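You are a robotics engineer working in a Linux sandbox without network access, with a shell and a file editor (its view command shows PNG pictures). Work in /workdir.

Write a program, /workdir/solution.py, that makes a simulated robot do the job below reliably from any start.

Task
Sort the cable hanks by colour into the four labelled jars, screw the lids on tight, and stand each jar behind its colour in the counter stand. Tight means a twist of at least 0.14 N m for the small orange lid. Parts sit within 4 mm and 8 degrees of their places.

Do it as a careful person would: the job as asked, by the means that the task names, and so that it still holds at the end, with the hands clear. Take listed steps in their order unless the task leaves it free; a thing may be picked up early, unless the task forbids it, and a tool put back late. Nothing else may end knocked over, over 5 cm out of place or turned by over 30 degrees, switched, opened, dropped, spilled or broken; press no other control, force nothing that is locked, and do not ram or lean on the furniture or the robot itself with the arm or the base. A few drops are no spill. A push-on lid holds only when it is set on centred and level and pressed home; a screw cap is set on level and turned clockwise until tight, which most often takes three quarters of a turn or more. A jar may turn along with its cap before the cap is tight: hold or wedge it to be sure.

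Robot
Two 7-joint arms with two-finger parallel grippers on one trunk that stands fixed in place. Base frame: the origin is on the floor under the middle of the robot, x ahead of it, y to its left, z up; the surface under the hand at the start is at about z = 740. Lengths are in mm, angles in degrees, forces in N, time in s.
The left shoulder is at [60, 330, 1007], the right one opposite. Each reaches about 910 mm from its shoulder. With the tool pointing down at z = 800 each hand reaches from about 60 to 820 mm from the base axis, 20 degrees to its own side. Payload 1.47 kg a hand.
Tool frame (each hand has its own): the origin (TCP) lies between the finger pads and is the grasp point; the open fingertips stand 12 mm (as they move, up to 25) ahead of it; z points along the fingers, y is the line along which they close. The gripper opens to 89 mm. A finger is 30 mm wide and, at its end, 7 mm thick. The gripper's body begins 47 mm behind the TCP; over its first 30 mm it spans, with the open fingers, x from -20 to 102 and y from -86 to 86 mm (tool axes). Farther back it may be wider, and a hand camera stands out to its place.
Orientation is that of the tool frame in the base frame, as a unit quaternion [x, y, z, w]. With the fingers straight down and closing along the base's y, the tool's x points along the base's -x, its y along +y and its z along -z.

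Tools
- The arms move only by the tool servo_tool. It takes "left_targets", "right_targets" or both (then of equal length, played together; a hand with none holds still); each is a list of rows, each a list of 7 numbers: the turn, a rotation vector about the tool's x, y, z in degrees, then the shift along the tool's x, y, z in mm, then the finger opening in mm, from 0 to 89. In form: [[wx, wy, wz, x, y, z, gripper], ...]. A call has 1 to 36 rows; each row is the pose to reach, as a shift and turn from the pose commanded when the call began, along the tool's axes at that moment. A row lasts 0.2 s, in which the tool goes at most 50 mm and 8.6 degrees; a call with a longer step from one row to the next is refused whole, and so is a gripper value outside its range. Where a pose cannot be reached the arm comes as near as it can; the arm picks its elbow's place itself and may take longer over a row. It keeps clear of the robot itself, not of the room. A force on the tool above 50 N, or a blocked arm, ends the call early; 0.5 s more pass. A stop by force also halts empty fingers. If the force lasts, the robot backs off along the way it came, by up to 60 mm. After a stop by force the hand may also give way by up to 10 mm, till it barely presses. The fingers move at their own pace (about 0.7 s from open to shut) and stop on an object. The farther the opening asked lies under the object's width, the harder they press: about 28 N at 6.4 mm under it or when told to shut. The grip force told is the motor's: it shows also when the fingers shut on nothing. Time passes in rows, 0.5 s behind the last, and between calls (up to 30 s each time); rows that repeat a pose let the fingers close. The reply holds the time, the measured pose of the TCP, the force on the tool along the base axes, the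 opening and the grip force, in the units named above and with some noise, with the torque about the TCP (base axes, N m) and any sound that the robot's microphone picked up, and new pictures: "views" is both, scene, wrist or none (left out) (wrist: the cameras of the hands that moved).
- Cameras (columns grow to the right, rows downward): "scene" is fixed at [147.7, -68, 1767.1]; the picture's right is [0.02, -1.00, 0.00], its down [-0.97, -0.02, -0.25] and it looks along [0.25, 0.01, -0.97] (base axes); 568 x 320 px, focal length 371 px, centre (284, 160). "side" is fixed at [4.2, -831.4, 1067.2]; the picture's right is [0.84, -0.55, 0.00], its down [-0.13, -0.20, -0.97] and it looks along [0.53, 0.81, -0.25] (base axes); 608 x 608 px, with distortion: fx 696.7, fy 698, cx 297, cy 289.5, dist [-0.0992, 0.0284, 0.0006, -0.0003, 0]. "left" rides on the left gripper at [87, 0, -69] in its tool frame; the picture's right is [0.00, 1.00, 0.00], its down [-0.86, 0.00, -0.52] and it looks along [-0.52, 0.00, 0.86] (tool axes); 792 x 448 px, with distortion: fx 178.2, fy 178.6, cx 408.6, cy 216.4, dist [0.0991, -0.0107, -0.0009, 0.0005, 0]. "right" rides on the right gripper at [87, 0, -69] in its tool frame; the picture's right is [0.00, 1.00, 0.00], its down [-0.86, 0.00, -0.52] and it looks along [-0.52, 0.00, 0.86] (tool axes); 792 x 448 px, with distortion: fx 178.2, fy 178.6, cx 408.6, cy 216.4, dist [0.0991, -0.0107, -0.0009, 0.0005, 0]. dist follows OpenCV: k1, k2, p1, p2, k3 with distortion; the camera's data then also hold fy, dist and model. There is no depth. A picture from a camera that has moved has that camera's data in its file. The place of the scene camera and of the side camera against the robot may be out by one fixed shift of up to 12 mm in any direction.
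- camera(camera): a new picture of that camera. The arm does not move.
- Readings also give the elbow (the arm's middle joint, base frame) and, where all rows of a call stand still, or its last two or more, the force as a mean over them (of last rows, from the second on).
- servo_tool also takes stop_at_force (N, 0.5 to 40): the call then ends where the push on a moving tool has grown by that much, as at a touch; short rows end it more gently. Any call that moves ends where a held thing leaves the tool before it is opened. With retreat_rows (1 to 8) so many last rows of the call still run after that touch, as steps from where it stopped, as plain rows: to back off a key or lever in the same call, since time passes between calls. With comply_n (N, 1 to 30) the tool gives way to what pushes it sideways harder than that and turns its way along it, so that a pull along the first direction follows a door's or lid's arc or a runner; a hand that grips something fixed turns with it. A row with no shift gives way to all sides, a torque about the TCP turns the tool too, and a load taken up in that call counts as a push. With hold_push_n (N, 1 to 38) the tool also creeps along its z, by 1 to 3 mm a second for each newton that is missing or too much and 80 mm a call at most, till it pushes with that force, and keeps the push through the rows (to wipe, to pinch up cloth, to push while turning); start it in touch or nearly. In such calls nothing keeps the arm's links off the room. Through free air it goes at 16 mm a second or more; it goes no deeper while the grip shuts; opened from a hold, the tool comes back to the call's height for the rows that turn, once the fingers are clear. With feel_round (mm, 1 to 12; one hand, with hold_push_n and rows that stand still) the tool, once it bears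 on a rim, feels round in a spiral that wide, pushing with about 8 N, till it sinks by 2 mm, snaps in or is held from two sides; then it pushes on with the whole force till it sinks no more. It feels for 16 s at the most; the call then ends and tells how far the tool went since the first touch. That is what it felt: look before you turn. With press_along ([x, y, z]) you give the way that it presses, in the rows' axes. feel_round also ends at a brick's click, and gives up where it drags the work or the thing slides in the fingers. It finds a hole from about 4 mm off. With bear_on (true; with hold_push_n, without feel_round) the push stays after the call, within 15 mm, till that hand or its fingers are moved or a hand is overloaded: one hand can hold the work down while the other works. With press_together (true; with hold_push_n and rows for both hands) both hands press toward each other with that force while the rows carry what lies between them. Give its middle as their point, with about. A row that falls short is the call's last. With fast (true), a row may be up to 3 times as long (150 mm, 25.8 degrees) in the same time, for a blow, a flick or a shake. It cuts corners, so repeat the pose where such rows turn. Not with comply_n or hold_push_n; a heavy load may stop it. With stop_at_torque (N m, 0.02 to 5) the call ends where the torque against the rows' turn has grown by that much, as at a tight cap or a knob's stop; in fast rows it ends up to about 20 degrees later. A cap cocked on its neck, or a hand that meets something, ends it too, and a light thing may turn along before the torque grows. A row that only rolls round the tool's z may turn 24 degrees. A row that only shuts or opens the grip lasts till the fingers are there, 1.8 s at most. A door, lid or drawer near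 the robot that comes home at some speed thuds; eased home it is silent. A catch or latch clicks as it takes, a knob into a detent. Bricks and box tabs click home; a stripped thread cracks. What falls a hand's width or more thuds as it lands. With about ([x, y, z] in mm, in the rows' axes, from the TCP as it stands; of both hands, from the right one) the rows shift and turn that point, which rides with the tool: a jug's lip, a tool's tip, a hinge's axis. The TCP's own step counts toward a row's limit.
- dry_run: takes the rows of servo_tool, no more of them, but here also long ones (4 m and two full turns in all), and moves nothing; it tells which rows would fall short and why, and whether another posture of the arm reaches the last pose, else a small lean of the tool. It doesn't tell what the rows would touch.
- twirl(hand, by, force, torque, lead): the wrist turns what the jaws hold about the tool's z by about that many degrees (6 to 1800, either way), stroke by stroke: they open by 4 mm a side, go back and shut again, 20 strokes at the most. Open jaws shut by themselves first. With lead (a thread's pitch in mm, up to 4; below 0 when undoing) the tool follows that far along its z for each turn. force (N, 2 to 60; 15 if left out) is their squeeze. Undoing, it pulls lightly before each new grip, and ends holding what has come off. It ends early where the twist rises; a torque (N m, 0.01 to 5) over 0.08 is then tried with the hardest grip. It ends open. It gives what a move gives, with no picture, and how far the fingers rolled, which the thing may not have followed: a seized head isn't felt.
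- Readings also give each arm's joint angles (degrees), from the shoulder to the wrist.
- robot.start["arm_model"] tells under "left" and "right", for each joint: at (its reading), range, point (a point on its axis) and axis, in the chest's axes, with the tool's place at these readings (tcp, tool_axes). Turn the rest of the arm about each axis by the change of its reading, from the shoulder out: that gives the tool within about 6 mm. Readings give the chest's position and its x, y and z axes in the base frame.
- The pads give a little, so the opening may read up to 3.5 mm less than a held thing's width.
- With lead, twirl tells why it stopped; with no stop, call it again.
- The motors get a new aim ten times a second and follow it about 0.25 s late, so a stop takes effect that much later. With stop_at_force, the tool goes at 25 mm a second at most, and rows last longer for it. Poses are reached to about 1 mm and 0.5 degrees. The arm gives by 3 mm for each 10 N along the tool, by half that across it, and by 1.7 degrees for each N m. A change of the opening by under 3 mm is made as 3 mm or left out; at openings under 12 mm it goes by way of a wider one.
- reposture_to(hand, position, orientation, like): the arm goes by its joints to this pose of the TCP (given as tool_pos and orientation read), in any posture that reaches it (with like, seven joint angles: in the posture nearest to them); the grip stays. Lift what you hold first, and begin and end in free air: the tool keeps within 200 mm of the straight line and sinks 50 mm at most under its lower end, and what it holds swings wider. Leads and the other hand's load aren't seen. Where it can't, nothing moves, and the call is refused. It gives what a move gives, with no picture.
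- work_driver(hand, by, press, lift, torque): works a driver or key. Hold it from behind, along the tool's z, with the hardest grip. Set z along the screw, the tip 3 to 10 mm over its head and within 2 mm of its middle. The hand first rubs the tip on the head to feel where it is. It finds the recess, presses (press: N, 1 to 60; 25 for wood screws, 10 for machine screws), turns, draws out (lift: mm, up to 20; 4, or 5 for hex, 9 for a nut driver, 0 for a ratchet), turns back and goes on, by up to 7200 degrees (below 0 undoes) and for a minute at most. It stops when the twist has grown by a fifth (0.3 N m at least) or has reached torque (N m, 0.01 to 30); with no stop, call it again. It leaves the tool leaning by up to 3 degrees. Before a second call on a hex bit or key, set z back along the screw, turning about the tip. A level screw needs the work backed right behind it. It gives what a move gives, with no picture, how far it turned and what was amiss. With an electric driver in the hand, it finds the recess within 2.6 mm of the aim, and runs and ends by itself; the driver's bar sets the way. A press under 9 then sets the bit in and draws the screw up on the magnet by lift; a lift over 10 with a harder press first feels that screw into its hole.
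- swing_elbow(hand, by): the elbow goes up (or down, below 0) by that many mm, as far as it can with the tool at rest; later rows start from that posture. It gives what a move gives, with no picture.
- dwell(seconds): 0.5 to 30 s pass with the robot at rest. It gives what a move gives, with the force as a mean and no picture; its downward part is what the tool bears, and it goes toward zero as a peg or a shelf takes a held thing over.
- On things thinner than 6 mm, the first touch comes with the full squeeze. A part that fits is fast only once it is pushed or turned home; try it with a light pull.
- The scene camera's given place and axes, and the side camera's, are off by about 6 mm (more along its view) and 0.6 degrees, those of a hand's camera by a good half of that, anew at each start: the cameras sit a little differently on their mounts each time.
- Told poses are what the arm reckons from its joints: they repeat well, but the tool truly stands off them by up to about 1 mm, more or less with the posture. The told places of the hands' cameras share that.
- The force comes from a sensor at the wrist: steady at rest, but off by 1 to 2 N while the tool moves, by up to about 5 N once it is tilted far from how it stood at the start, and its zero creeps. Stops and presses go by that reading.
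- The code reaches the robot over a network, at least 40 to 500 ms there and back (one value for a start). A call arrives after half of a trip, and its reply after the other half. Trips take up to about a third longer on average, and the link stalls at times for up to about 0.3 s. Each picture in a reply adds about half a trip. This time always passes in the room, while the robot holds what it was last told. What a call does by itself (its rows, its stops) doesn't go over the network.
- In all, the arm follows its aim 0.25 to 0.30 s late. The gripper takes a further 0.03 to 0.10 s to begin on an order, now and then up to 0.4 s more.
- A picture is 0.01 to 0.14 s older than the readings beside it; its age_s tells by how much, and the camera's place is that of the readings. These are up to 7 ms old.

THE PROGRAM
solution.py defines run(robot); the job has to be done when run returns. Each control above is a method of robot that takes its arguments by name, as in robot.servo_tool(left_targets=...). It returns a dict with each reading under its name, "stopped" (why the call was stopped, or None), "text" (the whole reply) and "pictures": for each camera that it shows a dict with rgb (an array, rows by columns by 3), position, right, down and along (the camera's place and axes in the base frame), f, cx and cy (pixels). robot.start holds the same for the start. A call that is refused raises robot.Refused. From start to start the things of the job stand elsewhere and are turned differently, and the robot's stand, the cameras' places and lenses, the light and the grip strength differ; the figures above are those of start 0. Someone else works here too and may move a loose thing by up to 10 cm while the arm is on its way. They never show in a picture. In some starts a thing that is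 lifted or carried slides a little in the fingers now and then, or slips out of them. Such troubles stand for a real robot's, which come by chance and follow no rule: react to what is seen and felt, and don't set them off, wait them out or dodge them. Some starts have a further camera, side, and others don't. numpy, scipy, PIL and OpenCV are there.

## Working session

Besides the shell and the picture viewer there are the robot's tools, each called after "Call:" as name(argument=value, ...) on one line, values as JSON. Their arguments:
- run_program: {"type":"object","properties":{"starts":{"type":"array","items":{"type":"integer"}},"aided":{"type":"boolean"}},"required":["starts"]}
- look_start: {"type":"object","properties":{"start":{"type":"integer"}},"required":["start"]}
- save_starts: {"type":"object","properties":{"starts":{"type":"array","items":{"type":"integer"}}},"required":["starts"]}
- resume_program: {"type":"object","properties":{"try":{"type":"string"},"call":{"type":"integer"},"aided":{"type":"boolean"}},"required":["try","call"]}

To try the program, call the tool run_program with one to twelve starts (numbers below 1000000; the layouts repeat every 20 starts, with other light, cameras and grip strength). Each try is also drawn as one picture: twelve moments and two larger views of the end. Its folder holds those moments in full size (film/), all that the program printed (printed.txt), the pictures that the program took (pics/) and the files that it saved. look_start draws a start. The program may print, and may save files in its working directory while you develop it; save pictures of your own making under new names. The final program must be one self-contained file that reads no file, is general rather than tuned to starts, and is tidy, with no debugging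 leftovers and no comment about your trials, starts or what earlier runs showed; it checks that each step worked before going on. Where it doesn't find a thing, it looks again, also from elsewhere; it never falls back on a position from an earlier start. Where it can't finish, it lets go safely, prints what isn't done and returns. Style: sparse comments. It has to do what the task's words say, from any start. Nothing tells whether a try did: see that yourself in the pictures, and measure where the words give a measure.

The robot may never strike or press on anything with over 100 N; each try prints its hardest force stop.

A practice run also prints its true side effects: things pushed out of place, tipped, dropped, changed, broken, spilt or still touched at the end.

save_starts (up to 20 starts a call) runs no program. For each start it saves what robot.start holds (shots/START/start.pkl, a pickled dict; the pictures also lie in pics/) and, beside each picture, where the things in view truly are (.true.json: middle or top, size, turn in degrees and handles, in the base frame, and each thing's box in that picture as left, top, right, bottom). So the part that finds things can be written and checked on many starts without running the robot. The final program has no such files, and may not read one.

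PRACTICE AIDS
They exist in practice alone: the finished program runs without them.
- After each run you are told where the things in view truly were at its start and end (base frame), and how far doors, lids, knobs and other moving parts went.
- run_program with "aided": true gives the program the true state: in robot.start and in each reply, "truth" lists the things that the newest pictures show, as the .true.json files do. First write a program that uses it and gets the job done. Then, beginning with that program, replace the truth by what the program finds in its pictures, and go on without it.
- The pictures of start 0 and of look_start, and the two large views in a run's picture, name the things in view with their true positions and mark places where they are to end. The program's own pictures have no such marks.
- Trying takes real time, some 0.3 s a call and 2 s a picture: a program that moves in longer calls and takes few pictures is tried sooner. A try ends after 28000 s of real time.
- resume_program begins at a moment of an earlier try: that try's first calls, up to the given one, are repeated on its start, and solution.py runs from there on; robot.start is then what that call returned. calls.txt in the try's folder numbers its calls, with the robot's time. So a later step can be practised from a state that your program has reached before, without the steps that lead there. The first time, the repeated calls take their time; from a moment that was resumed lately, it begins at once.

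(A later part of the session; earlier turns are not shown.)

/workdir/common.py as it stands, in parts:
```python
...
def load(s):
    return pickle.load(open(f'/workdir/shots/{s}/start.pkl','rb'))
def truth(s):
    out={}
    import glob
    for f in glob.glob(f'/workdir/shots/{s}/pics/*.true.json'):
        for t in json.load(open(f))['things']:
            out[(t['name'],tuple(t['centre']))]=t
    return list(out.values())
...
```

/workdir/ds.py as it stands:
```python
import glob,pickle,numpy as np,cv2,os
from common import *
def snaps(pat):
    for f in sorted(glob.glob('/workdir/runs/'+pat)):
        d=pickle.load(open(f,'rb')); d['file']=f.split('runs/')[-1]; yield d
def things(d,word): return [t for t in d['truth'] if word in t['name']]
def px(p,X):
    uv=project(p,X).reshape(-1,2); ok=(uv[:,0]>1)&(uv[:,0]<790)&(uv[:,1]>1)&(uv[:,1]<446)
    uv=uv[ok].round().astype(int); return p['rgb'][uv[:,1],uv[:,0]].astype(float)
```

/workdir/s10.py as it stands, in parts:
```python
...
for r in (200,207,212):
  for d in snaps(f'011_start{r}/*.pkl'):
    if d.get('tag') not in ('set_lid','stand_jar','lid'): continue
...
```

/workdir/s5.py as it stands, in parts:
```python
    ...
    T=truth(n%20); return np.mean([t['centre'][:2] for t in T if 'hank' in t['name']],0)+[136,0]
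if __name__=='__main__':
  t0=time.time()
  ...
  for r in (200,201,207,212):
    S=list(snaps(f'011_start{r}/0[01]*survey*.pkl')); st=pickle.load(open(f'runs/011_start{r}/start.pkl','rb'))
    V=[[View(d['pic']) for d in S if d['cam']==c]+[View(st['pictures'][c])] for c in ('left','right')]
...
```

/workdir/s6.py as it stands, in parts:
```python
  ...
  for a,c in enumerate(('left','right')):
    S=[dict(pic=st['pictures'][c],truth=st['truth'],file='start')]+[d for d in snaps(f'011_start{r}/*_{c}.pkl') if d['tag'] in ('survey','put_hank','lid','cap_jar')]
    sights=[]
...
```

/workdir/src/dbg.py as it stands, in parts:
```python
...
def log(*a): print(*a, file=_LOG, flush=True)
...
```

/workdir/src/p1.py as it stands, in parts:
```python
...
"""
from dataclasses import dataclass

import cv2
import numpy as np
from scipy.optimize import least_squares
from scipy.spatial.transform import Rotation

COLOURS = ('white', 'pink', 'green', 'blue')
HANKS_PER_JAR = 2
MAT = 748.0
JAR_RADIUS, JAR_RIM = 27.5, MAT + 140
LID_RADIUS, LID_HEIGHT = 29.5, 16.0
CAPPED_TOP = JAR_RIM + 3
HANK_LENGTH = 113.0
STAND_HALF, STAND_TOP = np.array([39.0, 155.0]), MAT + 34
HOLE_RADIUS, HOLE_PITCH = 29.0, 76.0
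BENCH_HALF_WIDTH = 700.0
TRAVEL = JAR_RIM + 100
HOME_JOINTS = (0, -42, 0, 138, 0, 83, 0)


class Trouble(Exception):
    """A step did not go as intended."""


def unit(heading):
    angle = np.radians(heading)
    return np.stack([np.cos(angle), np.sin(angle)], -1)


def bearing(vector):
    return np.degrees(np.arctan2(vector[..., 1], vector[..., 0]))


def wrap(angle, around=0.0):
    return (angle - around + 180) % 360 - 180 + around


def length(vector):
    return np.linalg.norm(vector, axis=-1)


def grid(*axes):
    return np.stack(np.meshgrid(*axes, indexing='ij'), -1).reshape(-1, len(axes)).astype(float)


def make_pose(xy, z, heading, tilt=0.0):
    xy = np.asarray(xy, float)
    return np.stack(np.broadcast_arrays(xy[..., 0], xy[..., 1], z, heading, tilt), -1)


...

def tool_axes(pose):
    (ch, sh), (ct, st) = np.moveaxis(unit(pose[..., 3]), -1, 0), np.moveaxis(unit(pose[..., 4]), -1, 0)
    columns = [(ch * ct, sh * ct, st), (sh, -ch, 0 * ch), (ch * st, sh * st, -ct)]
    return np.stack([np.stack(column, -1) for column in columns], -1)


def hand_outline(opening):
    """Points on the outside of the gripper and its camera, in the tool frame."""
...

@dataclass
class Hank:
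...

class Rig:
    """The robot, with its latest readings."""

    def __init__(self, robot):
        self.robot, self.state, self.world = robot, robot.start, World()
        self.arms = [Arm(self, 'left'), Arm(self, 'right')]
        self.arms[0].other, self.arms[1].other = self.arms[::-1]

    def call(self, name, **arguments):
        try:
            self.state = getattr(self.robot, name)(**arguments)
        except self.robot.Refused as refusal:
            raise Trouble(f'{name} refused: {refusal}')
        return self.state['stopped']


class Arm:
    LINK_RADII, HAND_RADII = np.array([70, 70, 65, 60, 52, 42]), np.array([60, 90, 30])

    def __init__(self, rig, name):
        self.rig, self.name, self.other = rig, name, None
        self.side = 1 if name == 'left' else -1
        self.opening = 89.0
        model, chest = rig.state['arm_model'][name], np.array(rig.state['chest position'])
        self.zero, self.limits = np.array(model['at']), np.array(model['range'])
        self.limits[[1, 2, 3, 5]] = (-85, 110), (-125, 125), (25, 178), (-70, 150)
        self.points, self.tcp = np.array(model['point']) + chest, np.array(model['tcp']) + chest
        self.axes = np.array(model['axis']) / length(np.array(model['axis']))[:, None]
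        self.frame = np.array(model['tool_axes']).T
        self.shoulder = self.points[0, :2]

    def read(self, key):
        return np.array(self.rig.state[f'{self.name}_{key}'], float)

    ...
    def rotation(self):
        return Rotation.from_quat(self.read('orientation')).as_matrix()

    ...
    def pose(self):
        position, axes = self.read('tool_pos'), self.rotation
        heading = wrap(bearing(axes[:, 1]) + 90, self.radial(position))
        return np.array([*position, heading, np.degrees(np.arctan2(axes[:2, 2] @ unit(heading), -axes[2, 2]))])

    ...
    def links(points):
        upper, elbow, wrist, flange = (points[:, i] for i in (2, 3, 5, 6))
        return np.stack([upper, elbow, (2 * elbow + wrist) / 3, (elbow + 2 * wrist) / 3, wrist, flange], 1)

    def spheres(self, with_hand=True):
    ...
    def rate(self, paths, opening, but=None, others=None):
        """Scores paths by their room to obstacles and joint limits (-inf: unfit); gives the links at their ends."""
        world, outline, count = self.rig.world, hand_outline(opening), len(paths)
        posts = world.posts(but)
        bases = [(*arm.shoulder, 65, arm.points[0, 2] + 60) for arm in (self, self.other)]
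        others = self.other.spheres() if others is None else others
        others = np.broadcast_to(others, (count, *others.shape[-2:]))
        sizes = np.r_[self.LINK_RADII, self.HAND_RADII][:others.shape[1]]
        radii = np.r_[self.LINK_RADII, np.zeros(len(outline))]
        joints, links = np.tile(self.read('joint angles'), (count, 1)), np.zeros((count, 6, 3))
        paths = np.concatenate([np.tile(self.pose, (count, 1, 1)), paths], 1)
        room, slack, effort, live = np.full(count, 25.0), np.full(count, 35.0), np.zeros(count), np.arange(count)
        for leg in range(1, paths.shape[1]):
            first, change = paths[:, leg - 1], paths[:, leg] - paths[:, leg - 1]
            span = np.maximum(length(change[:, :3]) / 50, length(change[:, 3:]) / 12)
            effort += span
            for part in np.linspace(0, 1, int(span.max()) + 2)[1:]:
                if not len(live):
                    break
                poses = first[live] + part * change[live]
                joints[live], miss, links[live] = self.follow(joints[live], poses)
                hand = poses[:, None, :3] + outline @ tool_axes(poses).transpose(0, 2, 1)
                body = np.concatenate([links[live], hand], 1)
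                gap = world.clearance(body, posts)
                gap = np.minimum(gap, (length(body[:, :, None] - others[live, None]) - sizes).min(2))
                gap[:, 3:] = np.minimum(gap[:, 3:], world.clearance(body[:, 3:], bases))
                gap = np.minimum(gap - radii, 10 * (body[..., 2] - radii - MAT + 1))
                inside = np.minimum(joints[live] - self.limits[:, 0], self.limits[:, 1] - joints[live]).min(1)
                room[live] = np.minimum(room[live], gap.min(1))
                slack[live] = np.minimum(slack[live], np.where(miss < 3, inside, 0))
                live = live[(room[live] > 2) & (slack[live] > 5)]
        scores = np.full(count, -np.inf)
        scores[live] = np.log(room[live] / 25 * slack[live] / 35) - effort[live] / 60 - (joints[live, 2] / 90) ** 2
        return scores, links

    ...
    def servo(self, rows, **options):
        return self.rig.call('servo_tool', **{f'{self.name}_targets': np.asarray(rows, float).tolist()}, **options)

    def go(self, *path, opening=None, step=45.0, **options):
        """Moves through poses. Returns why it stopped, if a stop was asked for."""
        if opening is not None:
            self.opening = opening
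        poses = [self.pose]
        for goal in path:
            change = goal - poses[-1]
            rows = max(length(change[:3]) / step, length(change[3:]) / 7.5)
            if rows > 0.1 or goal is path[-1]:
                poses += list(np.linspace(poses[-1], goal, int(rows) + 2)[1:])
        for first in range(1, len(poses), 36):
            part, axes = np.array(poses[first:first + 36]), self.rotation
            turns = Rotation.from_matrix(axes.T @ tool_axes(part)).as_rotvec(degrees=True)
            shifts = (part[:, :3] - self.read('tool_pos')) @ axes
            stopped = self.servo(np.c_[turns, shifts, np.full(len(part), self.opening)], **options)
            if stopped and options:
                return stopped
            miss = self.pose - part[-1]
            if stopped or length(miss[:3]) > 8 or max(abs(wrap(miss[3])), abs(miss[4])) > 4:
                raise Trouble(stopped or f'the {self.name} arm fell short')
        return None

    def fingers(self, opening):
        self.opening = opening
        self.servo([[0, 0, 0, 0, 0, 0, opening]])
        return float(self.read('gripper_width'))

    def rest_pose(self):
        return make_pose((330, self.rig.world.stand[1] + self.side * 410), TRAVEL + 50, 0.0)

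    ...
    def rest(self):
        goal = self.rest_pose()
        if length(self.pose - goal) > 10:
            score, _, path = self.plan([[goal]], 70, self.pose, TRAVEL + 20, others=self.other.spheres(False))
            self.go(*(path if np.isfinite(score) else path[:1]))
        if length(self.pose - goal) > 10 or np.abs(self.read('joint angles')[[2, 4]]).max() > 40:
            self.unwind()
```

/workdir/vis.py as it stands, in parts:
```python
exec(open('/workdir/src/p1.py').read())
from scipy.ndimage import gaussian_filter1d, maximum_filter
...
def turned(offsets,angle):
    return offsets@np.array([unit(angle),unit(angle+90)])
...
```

```bash
cd /workdir && cp -r src src_v1 && python3 - <<'E'
s=open('src/p1.py').read()
a=s.index('from dataclasses'); b=s.index('class Trouble')
s=s[:a]+'''from dataclasses import dataclass
from functools import cached_property

import cv2
import numpy as np
from scipy.ndimage import gaussian_filter1d
from scipy.optimize import least_squares, linear_sum_assignment
from scipy.spatial.transform import Rotation

COLOURS = ('white', 'pink', 'green', 'blue')
HANKS_PER_JAR, HANK_LENGTH = 2, 113.0
TABLE, MAT = 740.0, 748.0
JAR_RADIUS, JAR_RIM = 27.5, MAT + 140
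LID_RADIUS, LID_HEIGHT = 29.5, 16.0
CAPPED_TOP = JAR_RIM + 3
STAND_HALF, STAND_TOP, STAND_FLOOR = np.array([39.0, 155.0]), MAT + 31, MAT + 8
HOLE_RADIUS, HOLES = 28.5, np.array([(0.0, 114), (0, 38), (0, -38), (0, -114)])
MAT_SPAN, BENCH_SPAN = np.array([(-266, -395), (45, 395)]), np.array([(-305, -520), (70, 520)])
WALLS = 700.0
TRAVEL = JAR_RIM + 100
CAMERA = np.array([87.0, 0, -69])
HOME_JOINTS = (0, -42, 0, 138, 0, 83, 0)


'''+s[b:]
s=s.replace('''def make_pose(xy''','''def turned(offsets, angle):
    return offsets @ np.array([unit(angle), unit(angle + 90)])


def lifted(xy, z):
    xy = np.asarray(xy, float)
    return np.stack(np.broadcast_arrays(xy[..., 0], xy[..., 1], z), -1)


def make_pose(xy''')
s=s.replace('''def tool_axes(pose):''','''def looking_down(xy, heading, tilt):
    """The pose that has the hand's camera over a place."""
    ahead = CAMERA[[0, 2]] @ unit(tilt) - 10
    return make_pose(xy - ahead * unit(heading), TRAVEL + 20, heading, tilt)


def tool_axes(pose):''')
a=s.index('@dataclass'); b=s.index('class Rig')
s=s[:a]+'''@dataclass(eq=False)
class Hank:
    colour: str
    centre: np.ndarray
    heading: float


@dataclass(eq=False)
class Jar:
    colour: str
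    xy: np.ndarray = None
    lid: np.ndarray = None
    hanks: int = 0
    tight: bool = False
    placed: bool = False


@dataclass
class Load:
    """A thing in a hand, and the pose in which it was taken."""
    thing: object
    origin: np.ndarray


class World:
    """What is known of the bench. A lid is given by the middle of its top."""

    def __init__(self):
        self.stand, self.angle = None, 0.0
        self.holes, self.jars = {}, {colour: Jar(colour) for colour in COLOURS}
        self.lids, self.hanks = [], []

    def at(self, offsets):
        return self.stand + turned(np.asarray(offsets, float), self.angle)

    def offset(self, points):
        return turned(points[..., :2] - self.stand, -self.angle)

    def floor(self, xy):
        offset = self.offset(xy)
        return MAT if np.all((offset > MAT_SPAN[0] - 25) & (offset < MAT_SPAN[1] + 25)) else TABLE

    def standing(self):
        return [jar for jar in self.jars.values() if jar.xy is not None]

    def posts(self, but=None):
        """Loose things as upright cylinders (x, y, radius, top), leaving out the thing at `but`."""
        things = [(jar.xy, [(*jar.xy, LID_RADIUS, JAR_RIM if jar.lid is None else jar.lid[2])])
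                  for jar in self.standing()]
        things += [(lid[:2], [(*lid[:2], LID_RADIUS, lid[2])]) for lid in self.lids]
        things += [(h.centre[:2], [(*h.centre[:2] + s * unit(h.heading), 14, h.centre[2] + 7)
                                   for s in (-44, -22, 0, 22, 44)]) for h in self.hanks]
        kept = [post for xy, posts in things if but is None or length(xy - but[:2]) > 10 for post in posts]
        return np.array(kept).reshape(-1, 4)

    def clearance(self, points, posts):
        """Distance from points to the posts, the stand, the board behind it and the walls."""
        offset, z = self.offset(points), points[..., 2]
        beside = np.abs(offset) - STAND_HALF
        stand = length(np.maximum(np.concatenate([beside, z[..., None] - STAND_TOP], -1), 0))
        board = np.maximum(75 + 0.3 * (z - MAT) - offset[..., 0], np.abs(offset[..., 1]) - 300)
        gap = np.minimum.reduce([stand, board, WALLS - np.abs(offset[..., 1])])
        for x, y, radius, top in posts:
            out = np.hypot(points[..., 0] - x, points[..., 1] - y) - radius
            gap = np.minimum(gap, np.hypot(np.maximum(out, 0), np.maximum(z - top, 0)))
        return gap


'''+s[b:]
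s=s.replace('''    LINK_RADII, HAND_RADII = np.array([70, 70, 65, 60, 52, 42]), np.array([60, 90, 30])
''','''    LINK_RADII, HAND_RADII = np.array([70, 70, 70, 70, 70, 65, 60, 52, 42]), np.array([60, 90, 30])
    LINK_MARGINS = np.array([45, 45, 45, 45, 45, 45, 40, 35, 25, 0, 0, 0])
''')
s=s.replace('''        self.opening = 89.0
        model''','''        self.opening, self.load, self.shunned = 89.0, None, np.zeros((0, 5))
        model''')
s=s.replace('''        upper, elbow, wrist, flange = (points[:, i] for i in (2, 3, 5, 6))
        return np.stack([upper, elbow, (2 * elbow + wrist) / 3, (elbow + 2 * wrist) / 3, wrist, flange], 1)
''','''        shoulder, upper, elbow, wrist, flange = (points[:, i] for i in (1, 2, 3, 5, 6))
        return np.stack([*np.linspace(shoulder, upper, 4), *np.linspace(elbow, wrist, 4), flange], 1)
''')
s=s.replace('''        sizes = np.r_[self.LINK_RADII, self.HAND_RADII][:others.shape[1]]
        radii = np.r_[self.LINK_RADII, np.zeros(len(outline))]
        joints, links = np.tile(self.read('joint angles'), (count, 1)), np.zeros((count, 6, 3))
''','''        radii = np.r_[self.LINK_RADII, np.zeros(len(outline))]
        margins = np.r_[self.LINK_MARGINS[:9], np.zeros(len(outline))]
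        sizes = np.r_[self.LINK_RADII, self.HAND_RADII] + 2 * np.sqrt(np.outer(margins, self.LINK_MARGINS))
        sizes = sizes[:, :others.shape[1]]
        joints, links = np.tile(self.read('joint angles'), (count, 1)), np.zeros((count, 9, 3))
        apart = paths[:, 2:, None] - self.shunned
        apart[..., 3] = wrap(apart[..., 3])
        live = np.flatnonzero(np.all(length(apart * (1, 1, 1, 3, 3)) > 40, (1, 2)))
''')
s=s.replace('''        room, slack, effort, live = np.full(count, 25.0), np.full(count, 35.0), np.zeros(count), np.arange(count)
''','''        room, slack, effort = np.full(count, 25.0), np.full(count, 35.0), np.zeros(count)
''')
s=s.replace('''gap[:, 3:] = np.minimum(gap[:, 3:], world.clearance(body[:, 3:], bases))''','''gap[:, 6:] = np.minimum(gap[:, 6:], world.clearance(body[:, 6:], bases))''')
s=s.replace("10 * (body[..., 2] - radii - MAT + 1))","10 * (body[..., 2] - radii - TABLE + 1))")
a=s.index('    def go(self'); b=s.index('    def rest_pose')
s=s[:a]+'''    def rows(self, poses):
        axes = self.rotation
        turns = Rotation.from_matrix(axes.T @ tool_axes(poses)).as_rotvec(degrees=True)
        shifts = (poses[:, :3] - self.read('tool_pos')) @ axes
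        return np.c_[turns, shifts, np.full(len(poses), self.opening)]

    def go(self, *path, opening=None, step=45.0, touch=None):
        """Moves through poses. With `touch` it ends where it meets that force, and tells whether it did."""
        if opening is not None:
            self.opening = opening
        poses = [self.pose]
        for goal in path:
            change = goal - poses[-1]
            rows = max(length(change[:3]) / step, length(change[3:]) / 7.5)
            if rows > 0.1 or goal is path[-1]:
                poses += list(np.linspace(poses[-1], goal, int(rows) + 2)[1:])
        for first in range(1, len(poses), 36):
            part = np.array(poses[first:first + 36])
            stopped = self.servo(self.rows(part), **({'stop_at_force': touch} if touch else {}))
            if self.load and self.read('gripper_width') < 8:
                self.load = None
                raise Trouble(f'something slipped out of the {self.name} hand')
            if stopped and touch:
                return True
            miss = self.pose - part[-1]
            if stopped or length(miss[:3]) > 8 or max(abs(wrap(miss[3])), abs(miss[4])) > 4:
                self.shunned = np.vstack([self.shunned, path[-1]])
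                raise Trouble(stopped or f'the {self.name} arm fell short')
        return False

    def settle(self, pose, **options):
        """Goes to a pose in free air, and corrects what a contact before it has left."""
        self.go(pose, **options)
        if length(self.pose[:3] - pose[:3]) > 0.8:
            self.go(pose)

    def fingers(self, opening):
        self.opening = opening
        self.servo([[0, 0, 0, 0, 0, 0, opening]])
        return float(self.read('gripper_width'))

    def feel(self, **options):
        """Force and torque at rest."""
        self.servo([[0, 0, 0, 0, 0, 0, self.opening]] * 3, **options)
        return np.array([self.read('force'), self.read('ft_torque')])

'''+s[b:]
s=s.replace("make_pose((330, self.rig.world.stand[1] + self.side * 410), TRAVEL + 50, 0.0)","make_pose((330, self.rig.world.stand[1] + self.side * 410), TRAVEL + 50, 0.0)")
open('src/p1.py','w').write(s)
E
cat > src/p2.py <<'E'


RING = lifted(unit(np.arange(0.0, 360, 5)), 0)


class View:
    """A picture with its camera, and the maps that the searches use. The mat's grey is scaled to 60."""

    def __init__(self, picture, mount=np.zeros(6), grey=60.0):
        self.picture = picture
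        self.remount(mount)
        self.rgb = (picture['rgb'] * (60 / grey)).astype(np.float32)
        red, green, blue = cv2.split(self.rgb)
        self.red, self.seen = red, np.ones_like(red)
        self.glow = red - 1.1 * np.maximum(green, blue) - np.maximum(blue - green, 0)
        self.orange = np.clip(10 * self.glow / (red + 30) - 1, 0, 1)

    @cached_property
    def tints(self):
        """For each pixel, which of the four colours it shows."""
        red, green, blue = cv2.split(np.log(cv2.GaussianBlur(self.rgb, (0, 0), 0.7) + 1))
        chroma = np.dstack([red - green, blue - green])
        bright, vivid = np.maximum.reduce([red, green, blue]), length(chroma) > 0.09
        hues = [vivid & (bright > np.log(85)) & (np.abs(wrap(bearing(chroma) - hue)) < 33) for hue in (25, 197, 113)]
        return np.dstack([~vivid & (bright > np.log(110)), *hues]).astype(np.float32)

    def remount(self, mount):
        """Corrects the camera's told place by a shift and a turn along its own axes."""
        axes = np.array([self.picture[key] for key in ('right', 'down', 'along')], float)
        self.position = self.picture['position'] + mount[:3] @ axes
        self.axes = Rotation.from_rotvec(mount[3:], degrees=True).as_matrix() @ axes

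    def project(self, points):
        lens = self.picture
        x, y, z = np.moveaxis((points - self.position) @ self.axes.T, -1, 0)
        x, y = x / np.maximum(z, 1), y / np.maximum(z, 1)
        k1, k2, p1, p2, k3 = lens.get('dist', np.zeros(5))
        r = np.minimum(x * x + y * y, 6)
        radial = 1 + r * (k1 + r * (k2 + r * k3))
        x, y = x * radial + p2 * r + 2 * x * (p1 * y + p2 * x), y * radial + p1 * r + 2 * y * (p1 * y + p2 * x)
        pixels = np.stack([lens['cx'] + lens['f'] * x, lens['cy'] + lens.get('fy', lens['f']) * y], -1)
        return np.where(z[..., None] > 1, np.clip(pixels, -5000, 5000), -5000)

    def sample(self, image, points, outside=0.0):
        pixels = self.project(points).astype(np.float32).reshape(-1, points.shape[-2], 2)
        values = cv2.remap(image, pixels, None, cv2.INTER_LINEAR, borderValue=outside)
        return values.reshape(points.shape[:-1] + image.shape[2:])

    def hide(self, points):
        """Marks what lies behind a convex thing as unseen."""
        points = points[(points - self.position) @ self.axes[2] > 10]
        if len(points):
            cv2.fillConvexPoly(self.seen, cv2.convexHull(self.project(points).astype(np.int32)), 0)

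    def pixel_size(self, point):
        return length(point - self.position) / self.picture['f']


def field(low, high, step):
    return np.stack(np.meshgrid(*map(np.arange, low, high, (step, step)), indexing='ij'), -1).astype(float)


def square(centre, reach, step):
    return field(centre[:2] - reach, centre[:2] + reach + step / 2, step)


def fuse(views, name, points):
    """One of the views' maps at the points, with more weight on the nearer views."""
    weights = [view.sample(view.seen, points) * (300 / length(points - view.position)) ** 3 for view in views]
    total = sum(weight.T * view.sample(getattr(view, name), points).T for view, weight in zip(views, weights))
    return (total / np.maximum(sum(weights), 0.2).T).T


def match(image, inside, outside):
    return cv2.filter2D(image, -1, inside / inside.sum() - outside / outside.sum(), borderType=cv2.BORDER_CONSTANT)


def peaks(score, cells, least, spacing):
    """Indices of the score's peaks, best first."""
    score, found = score.copy(), []
    while score.max() > least:
        found.append(np.unravel_index(score.argmax(), score.shape))
        score[length(cells - cells[found[-1]]) < spacing] = least
    return found


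def fit_circle(view, image, centre, radius, depth=0.0, spread=(0.01, 0.01), reach=9.0):
    """Fits the outline of a short cylinder, bright in the image, whose top lies near the centre.

    Its height and tilt may differ by the spread. Gives its top, its axis and the share of the outline that fits.
    """
    centre, frame, total = np.array(centre, float), np.eye(3), np.zeros(6)
    stiffness = 1 / np.array([50, 50, spread[0], spread[1], spread[1], 0.15]) ** 2
    pixel = view.pixel_size(centre)
    for reach in (reach, 4, 2.5):
        axis, normals = frame[2], RING @ frame
        edge = radius * normals - depth * np.outer(normals @ (view.position - centre) > radius, axis)
        steps = np.arange(-reach - 2 * pixel, reach + 2 * pixel, pixel / 6)
        profiles = view.sample(image, centre + edge[:, None] + steps[:, None] * normals[:, None], np.nan)
        fall = np.nan_to_num(-6 * gaussian_filter1d(profiles, 3, order=1))[:, 12:-12]
        offsets, sharp = steps[12 + fall.argmax(1)], fall.max(1) > 8
        rays = centre + edge - view.position
        across = normals - np.outer((normals * rays).sum(1) / (rays @ axis), axis)
        rows = np.c_[across, np.radians(np.cross(edge, across))[:, :2], np.ones(len(edge))]
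        noise, change = 0.4 * pixel * length(across), np.zeros(6)
        for slack in (8, 4, 2, 1.4, 1, 1):
            weights = sharp / (1 + ((offsets - rows @ change) / noise / slack) ** 2) ** 2 / noise ** 2 / 8
            change = np.linalg.solve(rows.T * weights @ rows + np.diag(stiffness),
                                     rows.T * weights @ offsets - stiffness * total)
        total[:5] += change[:5]
        centre += change[:3]
        frame = Rotation.from_rotvec([*change[3:5], 0], degrees=True).apply(frame)
    return centre, frame[2], np.mean(sharp & (np.abs(offsets - rows @ change) < 1.5 * noise))


def fit_lid(view, top, **options):
    return fit_circle(view, view.glow, top, LID_RADIUS, LID_HEIGHT, **options)


def fit_hole(view, top, **options):
    return fit_circle(view, -view.red, top, HOLE_RADIUS, **options)


def find_stand(views):
    """The stand's rough middle and angle, and how well it matches."""
    cells = field((250, -500), (950, 500), 4)
    orange, options = fuse(views, 'orange', lifted(cells, STAND_TOP)), []
    for angle in np.arange(-30.0, 31, 3):
        local = turned(square(np.zeros(2), 180, 4), -angle)
        beside, hole = (np.abs(local) - STAND_HALF).max(-1), length(local[..., None, :] - HOLES).min(-1)
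        score = match(orange, (beside < 0) & (hole > HOLE_RADIUS), (hole < 18) | (np.abs(beside - 15) < 9))
        options.append((cells[np.unravel_index(score.argmax(), score.shape)], angle, score.max()))
    return max(options, key=lambda option: option[2])


def find_lids(views, cells, height):
    """Tops of the lids at about this height."""
    orange, distance = fuse(views, 'orange', lifted(cells, height)), length(square(np.zeros(2), 44, 2))
    disc, halo = distance < 25, np.abs(distance - 39) < 5
    score = match(orange, disc, halo) * (cv2.filter2D(orange, -1, disc / disc.sum()) > 0.75)
    lids = []
    for index in peaks(score, cells, 0.2, 45):
        fits = [fit_lid(view, lifted(cells[index], height), spread=(6, 3)) for view in views]
        tops = [top for top, _, share in fits if share > 0.55]
        if tops or score[index] > 0.4:
            lids.append(np.median(tops, 0) if tops else lifted(cells[index], height))
    return lids


def rim_score(view, cells):
    """How clearly a jar's rim and thread show as bright rings over each cell, and how much of them is seen."""
    light, size = np.log(cv2.GaussianBlur(view.rgb.mean(2), (0, 0), 0.6) + 10), cells.shape[:2]
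    light[view.seen < 1] = np.nan
    score, count = np.zeros(size), np.zeros(size)
    for radius, height in ((24.9, JAR_RIM - 1), (26.3, JAR_RIM - 7.5)):
        flat = np.pad(view.sample(light, lifted(cells, height), np.nan), 30, constant_values=np.nan)
        for way in unit(np.arange(0, 360, 7.5)):
            shifts = np.round(30 + np.outer(radius + np.array([-2.2, 0, 2.2]), way)).astype(int)
            inner, ring, outer = (flat[i:i + size[0], j:j + size[1]] for i, j in shifts)
            ridge = np.clip(np.minimum(ring - outer, ring - inner + 0.03) / 0.08, -0.3, 1)
            score += np.nan_to_num(ridge) / 96
            count += np.isfinite(ridge) / 96
    return cv2.GaussianBlur(score, (0, 0), 0.7), count


def find_rims(views, cells, least):
    """Middles of the open jars, best first. The cells are a millimetre apart."""
    total, weights = np.zeros(cells.shape[:2]), np.zeros(cells.shape[:2])
    for view in views:
        slope = length(cells - view.position[:2]) / (view.position[2] - JAR_RIM)
        near = np.ix_((slope < 1.3).any(1), (slope < 1.3).any(0))
        if near[0].size and near[1].size:
            score, count = rim_score(view, cells[near])
            weight = np.exp(-slope[near] ** 2) * count ** 2
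            total[near] += weight * score
            weights[near] += weight
    score, rims = total / np.maximum(weights, 0.5), []
    for index in peaks(score, cells, least, 50):
        weight = np.maximum(score - 0.7 * score[index], 0) * (length(cells - cells[index]) < 4)
        rims.append(np.tensordot(weight, cells, 2) / weight.sum())
    return rims


def band_votes(view, xy, others):
    """How much of each colour the near side of a jar's label shows."""
    toward = view.position[:2] - xy
    around = xy + JAR_RADIUS * unit(bearing(toward) + np.arange(-60, 61, 4))
    points = lifted(around, MAT + np.arange(38.0, 62, 2)[:, None])
    rays = view.position - points
    clear = view.sample(view.seen, points)
    for other in others:
        part = np.clip(((other - points[..., :2]) * rays[..., :2]).sum(-1) / length(rays[..., :2]) ** 2,
                       0, (CAPPED_TOP - points[..., 2]) / rays[..., 2])
        clear *= length(points[..., :2] + part[..., None] * rays[..., :2] - other) > LID_RADIUS
    facing = np.clip((length(toward) - 45) / 60, 0, 1) * (250 / length(rays[0, 0])) ** 2
    return facing * (view.sample(view.tints, points) * clear[..., None]).mean((0, 1))


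def assign(votes):
    """Gives each row of votes a colour of its own."""
    votes = np.reshape(votes, (-1, len(COLOURS)))
    rows, columns = linear_sum_assignment(votes / (votes.sum(1, keepdims=True) + 0.05), maximize=True)
    return {COLOURS[column]: row for row, column in zip(rows, columns)}


def find_hanks(views, cells, height):
    """Hanks that lie on the cells, which are 2 mm apart."""
    tints, angles = fuse(views, 'tints', lifted(cells, height + 2)), np.arange(0.0, 180, 10)
    scores = []
    for angle in angles:
        along, across = np.moveaxis(np.abs(turned(square(np.zeros(2), 58, 2), -angle)), -1, 0)
        scores.append(match(tints, (along < 52) & (across < 9), (along < 48) & (np.abs(across - 23) < 5)))
    scores, hanks = np.stack(scores, -1), []
    for colour, score in zip(COLOURS, np.moveaxis(scores, 2, 0)):
        for index in peaks(score.max(-1), cells, 0.25, 12):
            hank = Hank(colour, lifted(cells[index], height), angles[score[index].argmax()])
            if fit_hank(views, hank) and all(length(hank.centre - other.centre) > 10 for other in hanks):
                hanks.append(hank)
    return hanks


def fit_hank(views, hank):
    """Moves a hank's centre to its orange tie and refines its heading. False if no tie is seen."""
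    rows, values = [(0, 0, 0.1)], [0]
    for view in views:
        local = field((-28, -16), (29, 17), 1)
        points = lifted(hank.centre[:2] + turned(local, hank.heading), hank.centre[2] + 5)
        tie = cv2.GaussianBlur(view.sample(np.maximum(view.glow, 0), points), (0, 0), 1.5)
        peak = np.unravel_index(tie.argmax(), tie.shape)
        weight = np.maximum(tie - tie[peak] / 2, 0) * (length(local - local[peak]) < 14)
        size, pixel = (weight > 0).sum(), view.pixel_size(hank.centre)
        if tie[peak] > 15 and size < 260 and pixel < 3 and view.sample(view.seen, points)[peak] > 0.9:
            spot = np.tensordot(weight, points, 2) / weight.sum()
            slope = (spot - view.position)[:2] / (view.position - spot)[2]
            rows += list(np.c_[np.eye(2), slope] / pixel)
            values += list((spot - hank.centre)[:2] / pixel)
    if len(rows) == 1:
        return False
    hank.centre = hank.centre + least_squares(lambda x: rows @ x - values, np.zeros(3), loss='soft_l1').x
    local = field((-56, -18), (57, 19), 1)
    points = lifted(hank.centre[:2] + turned(local, hank.heading), hank.centre[2] + 2)
    weight = fuse(views, 'tints', points)[..., COLOURS.index(hank.colour)]
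    along, across = np.moveaxis(local, -1, 0)
    hank.heading += np.degrees((weight * along * across).sum() / ((weight * along ** 2).sum() + 1))
    return min(weight[:50].mean(), weight[-50:].mean()) > 0.1


class Eyes:
    """Keeps the world up to date from the hands' cameras."""

    def __init__(self, rig):
        self.rig, self.world = rig, rig.world
        self.mounts = {arm: np.zeros(6) for arm in rig.arms}
        self.greys = dict.fromkeys(rig.arms, 60.0)

    def shoot(self, arm):
        """A picture, with the points of the hand that block it."""
        outline = hand_outline(max(arm.read('gripper_width'), 40))
        outline = np.vstack([outline[(outline[:, 0] < 20) & (outline[:, 2] > -75)] + (4, 0, 2),
                             grid((33,), (-60, 60), (-55,)), grid((32,), (-32, 32), (25,))[:2 * bool(arm.load)]])
        picture = self.rig.robot.camera(camera=arm.name)['pictures'][arm.name]
        return arm, picture, arm.read('tool_pos') + outline @ arm.rotation.T

    def develop(self, arm, picture, hand):
        view = View(picture, self.mounts[arm], self.greys[arm])
        view.hide(hand)
        return view

    def look(self, arm):
        return self.develop(*self.shoot(arm))

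    def orient(self, pictures):
        self.world.stand, self.world.angle, score = find_stand([View(picture) for picture in pictures])
        return score > 0.35

    def calibrate(self, shots):
        """Finds each camera's colour cast and true mount, from the mat, the holes and the lids."""
        world = self.world
        views = [self.develop(*shot) for shot in shots]
        world.stand, world.angle, _ = find_stand(views)
        mat = lifted(world.at(grid(np.arange(-240, -50, 8), np.arange(-260, 261, 8))), MAT)
        owners = [self.rig.arms.index(shot[0]) for shot in shots]
        for index, arm in enumerate(self.rig.arms):
            greys = [view.sample(view.rgb, mat)[view.sample(view.seen, mat) > 0.9]
                     for view, owner in zip(views, owners) if owner == index]
            self.greys[arm] = self.greys[arm] / 60 * np.median(np.vstack(greys), 0)
        lids = np.reshape(self.loose_lids(views), (-1, 3))[:, :2]
        state = np.r_[np.zeros(16), world.stand, world.angle, lids.ravel()]
        spread = np.r_[(4, 4, 6, 0.35, 0.35, 0.35) * 2, np.ones(4)]

        def marks(x):
            return np.vstack([lifted(x[16:18] + turned(HOLES, x[18]), STAND_TOP),
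                              lifted(x[19:].reshape(-1, 2), MAT + LID_HEIGHT)])

        def errors(x, sights):
            misses = [x[:16] / spread, (x[16:] - state[16:]) / 50]
            for view, owner, good, pixels in sights:
                view.remount(x[6 * owner:6 * owner + 6])
                points = marks(x) + lifted(x[12 + 2 * owner:14 + 2 * owner], 0)
                misses.append((view.project(points) - pixels)[good].ravel() / 0.3)
            return np.concatenate(misses)

        for reach in (13, 6):
            sights = []
            for view, owner in zip(views, owners):
                view.remount(state[6 * owner:6 * owner + 6])
                tops, _, shares = zip(*[(fit_hole if index < len(HOLES) else fit_lid)(view, mark, reach=reach)
                                        for index, mark in enumerate(marks(state))])
                sights.append((view, owner, np.array(shares) > 0.7, view.project(np.array(tops))))
            state = least_squares(errors, state, loss='soft_l1', f_scale=2, args=(sights,)).x
        self.mounts = dict(zip(self.rig.arms, state[:12].reshape(2, 6)))
        world.stand, world.angle = state[16:18], state[18]

    def bench(self, step):
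        corners = self.world.at(grid(*BENCH_SPAN.T))
        return field(corners.min(0), corners.max(0), step)

    def loose_lids(self, views):
        return [lid for lid in find_lids(views, self.bench(2), MAT + LID_HEIGHT)
                if np.any(np.abs(self.world.offset(lid)) > STAND_HALF)]

    def read_stand(self, views):
        """Finds the hole behind each colour's label."""
        world, votes = self.world, []
        for hole in HOLES:
            face = world.at(hole + grid((-STAND_HALF[0],), np.arange(-26, 27, 2)))
            face = lifted(face, STAND_TOP - np.arange(5.0, 17, 2)[:, None])
            votes.append(fuse([v for v in views if world.offset(v.position)[0] < -110], 'tints', face).mean((0, 1)))
        if np.max(votes, 1).min() > 0.08:
            world.holes = {colour: HOLES[index] for colour, index in assign(votes).items()}

    def take_stock(self, shots):
        """Finds all things anew."""
        world = self.world
        if not world.holes:
            self.calibrate(shots)
        views = [self.develop(*shot) for shot in shots]
        if not world.holes:
            self.read_stand(views)
        shifts = [top[:2] - hole for hole in world.at(HOLES) for view in views
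                  for top, _, share in [fit_hole(view, lifted(hole, STAND_TOP))] if share > 0.75]
        if len(shifts) > 2:
            world.stand = world.stand + np.median(shifts, 0)
        spots = [(lid[:2], lid) for lid in find_lids(views, self.bench(2), CAPPED_TOP + 5)]
        spots += [(rim, None) for rim in find_rims(views, self.bench(1), 0.14)
                  if all(length(rim - xy) > 50 for xy, _ in spots)]
        spots = spots[:len(COLOURS)]
        names = assign([sum(band_votes(view, xy, [other for other, _ in spots if other is not xy]) for view in views)
                        for xy, _ in spots])
        for colour, jar in world.jars.items():
            jar.xy, jar.lid = spots[names[colour]] if colour in names else (None, None)
        for view in views:
            self.hide_jars(view)
        world.lids = self.loose_lids(views)
        world.hanks = find_hanks(views, self.bench(2), MAT + 11)

    def hide_jars(self, view):
        for jar in self.world.standing():
            view.hide(np.vstack([lifted(jar.xy, z) + LID_RADIUS * RING for z in (MAT, CAPPED_TOP)]))

    def see_hank(self, arm, hank):
        """Checks that a hank still lies where it did, and refines its place."""
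        view = self.look(arm)
        self.hide_jars(view)
        for found in find_hanks([view], square(hank.centre, 80, 2), hank.centre[2]):
            turn = wrap(2 * (found.heading - hank.heading)) / 2
            if found.colour == hank.colour and length(found.centre - hank.centre) < 9 and abs(turn) < 10:
                hank.centre, hank.heading = found.centre, hank.heading + turn
                return
        raise Trouble(f'the {hank.colour} hank has moved')

    def see_lid(self, arm, top):
        """The top and the axis of the lid that is expected here."""
        top, axis, share = fit_lid(self.look(arm), top, spread=(5, 5), reach=12)
        if share < 0.4:
            raise Trouble('the lid is not where it was')
        return top, axis

    def see_jar(self, arm, jar):
        """Checks that a jar still stands where it did, and refines its place."""
        view = self.look(arm)
        if jar.lid is None:
            found = find_rims([view], square(jar.xy, 50, 1), 0.15)
        else:
            found = [top[:2] for top, _, share in [fit_lid(view, lifted(jar.xy, jar.lid[2]))] if share > 0.4]
        if not found or length(found[0] - jar.xy) > 12:
            raise Trouble(f'the {jar.colour} jar has moved')
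        jar.xy = found[0]
E
cat > tv.py <<'E'
from ds import *
import time,sys
exec(open('src/p1.py').read()+open('src/p2.py').read())
np.set_printoptions(precision=1,suppress=True,linewidth=220)
def trueC(n):
    T=truth(n%20); return np.mean([t['centre'][:2] for t in T if 'hank' in t['name']],0)+[136,0]
class FR:
    class Refused(Exception): pass
    def __init__(s,st): s.start=st
    def camera(s,camera): return dict(pictures={camera:s.pic})
def setup(run):
    st=pickle.load(open(f'runs/{run}/start.pkl','rb')); rig=Rig(FR(st)); e=Eyes(rig); e.orient(st['pictures'].values()); return rig,e
def shot(rig,e,d):
    rig.state=d['state']; rig.robot.pic=d['pic']; arm=rig.arms[d['cam']=='right']; arm.load=d.get('load'); return e.shoot(arm)
def report(w,T):
    def near(word,p): return min([t for t in T if word in t['name']] or [dict(centre=[0,0,0],yaw=0,name='none none')],key=lambda t:length(np.array(t['centre'][:2])-p[:2]))
    print('  jars',*[(c[0]+('!!'+near('jar',j.xy)['name'] if c not in near('jar',j.xy)['name'] else '')+str(j.xy-near('jar',j.xy)['centre'][:2])+('' if j.lid is None else 'L%.0f'%j.lid[2])) if j.xy is not None else c+' MISSING' for c,j in w.jars.items()],'lids',*[l-near('lid',l)['centre']-(0,0,8) for l in w.lids])
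    print('  hanks',len(w.hanks),*[h.colour[0]+('' if h.colour in near('hank',h.centre)['name'] else '!!')+str(h.centre-near('hank',h.centre)['centre'])+'%.0f'%(wrap(2*(h.heading-near('hank',h.centre)['yaw']))/2) for h in w.hanks])
if __name__=='__main__':
  for r in (200,201,207,212):
    rig,e=setup(f'011_start{r}'); S=list(snaps(f'011_start{r}/0[01]*survey*.pkl')); t0=time.time()
    e.take_stock([shot(rig,e,d) for d in S]); w=rig.world
    print(r,round(time.time()-t0,1),'stand',w.stand-trueC(r),round(w.angle,2),{c:h[1] for c,h in w.holes.items()},*e.mounts.values(),*e.greys.values())
    report(w,truth(r%20))
E
python3 tv.py
```

```text
200 2.9 stand [-1.4 -1.3] -0.07 {'white': np.float64(114.0), 'pink': np.float64(38.0), 'green': np.float64(-38.0), 'blue': np.float64(-114.0)} [-0.8 -0.9 -6.8 -0.2  0.   0.2] [-3.3  0.9  5.2 -0.1 -0.1 -0.3] [72.  69.6 70.1] [60.  60.1 60.9]
  jars w[ 0.1 -0.6] p[-0.5 -0.9] g[-0.4 -0.1] b[-0.5 -1.3] lids [ 0.3 -0.8 -0.4] [-0.3 -0.7 -0.9] [0.1 0.2 0.1] [-0.7 -0.4 -0.9]
  hanks 9 w[-1.8 -2.8  0.9]-1 w[ 0.5 -4.4 -1.5]-1 p[ 0.1 -3.2 -0.8]-4 p[ 1.9 -4.3 -1.3]-3 p[  4.  -15.6   0.7]-2 g[ 1.1 -2.6 -0.4]-5 g[ 0.2 -4.4 -1.6]-1 b[-0.1 -3.2 -0.5]-3 b[ 1.1 -4.3 -1.4]-3
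201 2.7 stand [-0.1 -1.7] 0.05 {'white': np.float64(114.0), 'pink': np.float64(38.0), 'green': np.float64(-38.0), 'blue': np.float64(-114.0)} [-0.8 -0.4  5.3  0.3  0.1  0.1] [-2.6  2.5 -0.3  0.3 -0.1 -0.1] [62.2 59.4 58.6] [63.5 63.  61.1]
  jars w[ 0.4 -0.4] p!!blue labelled jar[ 51.5 -46. ]L896 g[0.1 0.2] b[ 0.  -1.8] lids [ 1.2 -0.3 -0.9] [ 0.5  0.1 -0.7] [ 1.  -0.1 -0.3] [ 0.9  0.2 -0.6]
  hanks 8 w[ 1.3 -5.4 -1.3]1 w[-0.3 -1.3 -3. ]-2 p[ 1.6 -1.5  0.8]-4 p[ 2.8 -5.5 -1.4]-2 g[ 3.  -0.9  1.2]-5 g[ 0.4 -5.3 -2. ]-0 b[ 0.2 -1.7  1.4]-3 b[ 1.9 -5.4 -1.3]-2
207 2.9 stand [ 0.8 -1.6] -0.14 {'white': np.float64(114.0), 'pink': np.float64(38.0), 'green': np.float64(-38.0), 'blue': np.float64(-114.0)} [2.9 1.  2.4 0.  0.3 0.2] [ 2.2  2.6  3.5  0.1 -0.4 -0.4] [61.8 58.3 57.7] [67.7 64.6 62.3]
  jars w[131.5 -45.8]L896 p!!green labelled jar[47.5 90.2]L896 g!!blue labelled jar[ 55.5 -77.8]L896 b[53.5 -3.8]L896 lids [ 1.7 -1.1  0.2] [ 1.3 -0.1  1.2] [ 1.4 -0.6  0.8] [ 1.  -1.1 -0.1]
  hanks 9 w[-0.1 -5.5 -3. ]-2 w[ 2.5 -4.5 -1.5]-1 w[  48.2  -95.  -128.8]6 p[ 0.8 -2.3 -0.2]-4 p[ 3.9 -4.2 -1.6]-3 g[ 2.5 -1.7 -0. ]-4 g[ 2.1 -4.5 -1.2]-1 b[-1.2 -2.2  0.5]-4 b[ 3.3 -4.3 -1.5]-3
212 2.7 stand [0.1 0. ] 0.12 {'white': np.float64(114.0), 'pink': np.float64(38.0), 'green': np.float64(-38.0), 'blue': np.float64(-114.0)} [ 3.1  1.1 13.   0.1  0.2  0.3] [-2.9 -1.8 -0.8  0.1  0.  -0.4] [71.1 68.2 67.9] [66.2 68.6 70.4]
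  jars w[0.7 0. ] p!!blue labelled jar[ 53.  -64.6]L896 g[0.5 0.1] b[-0.1 -0.9] lids [ 0.7  0.1 -0.5] [0.7 0.8 0.3] [ 0.6 -0.8  0.4] [ 0.4  0.3 -0. ]
  hanks 8 w[-0.  -2.5  0.1]-1 w[-0.1 -4.5 -0.5]-1 p[ 2.  -2.6  0.2]-3 p[ 2.1 -6.3  0.6]-2 g[ 3.1 -2.8  0.3]-4 g[ 2.4 -1.8 -3. ]-0 b[ 1.  -2.5  0.3]-3 b[ 0.8 -4.6 -0.7]-2
```

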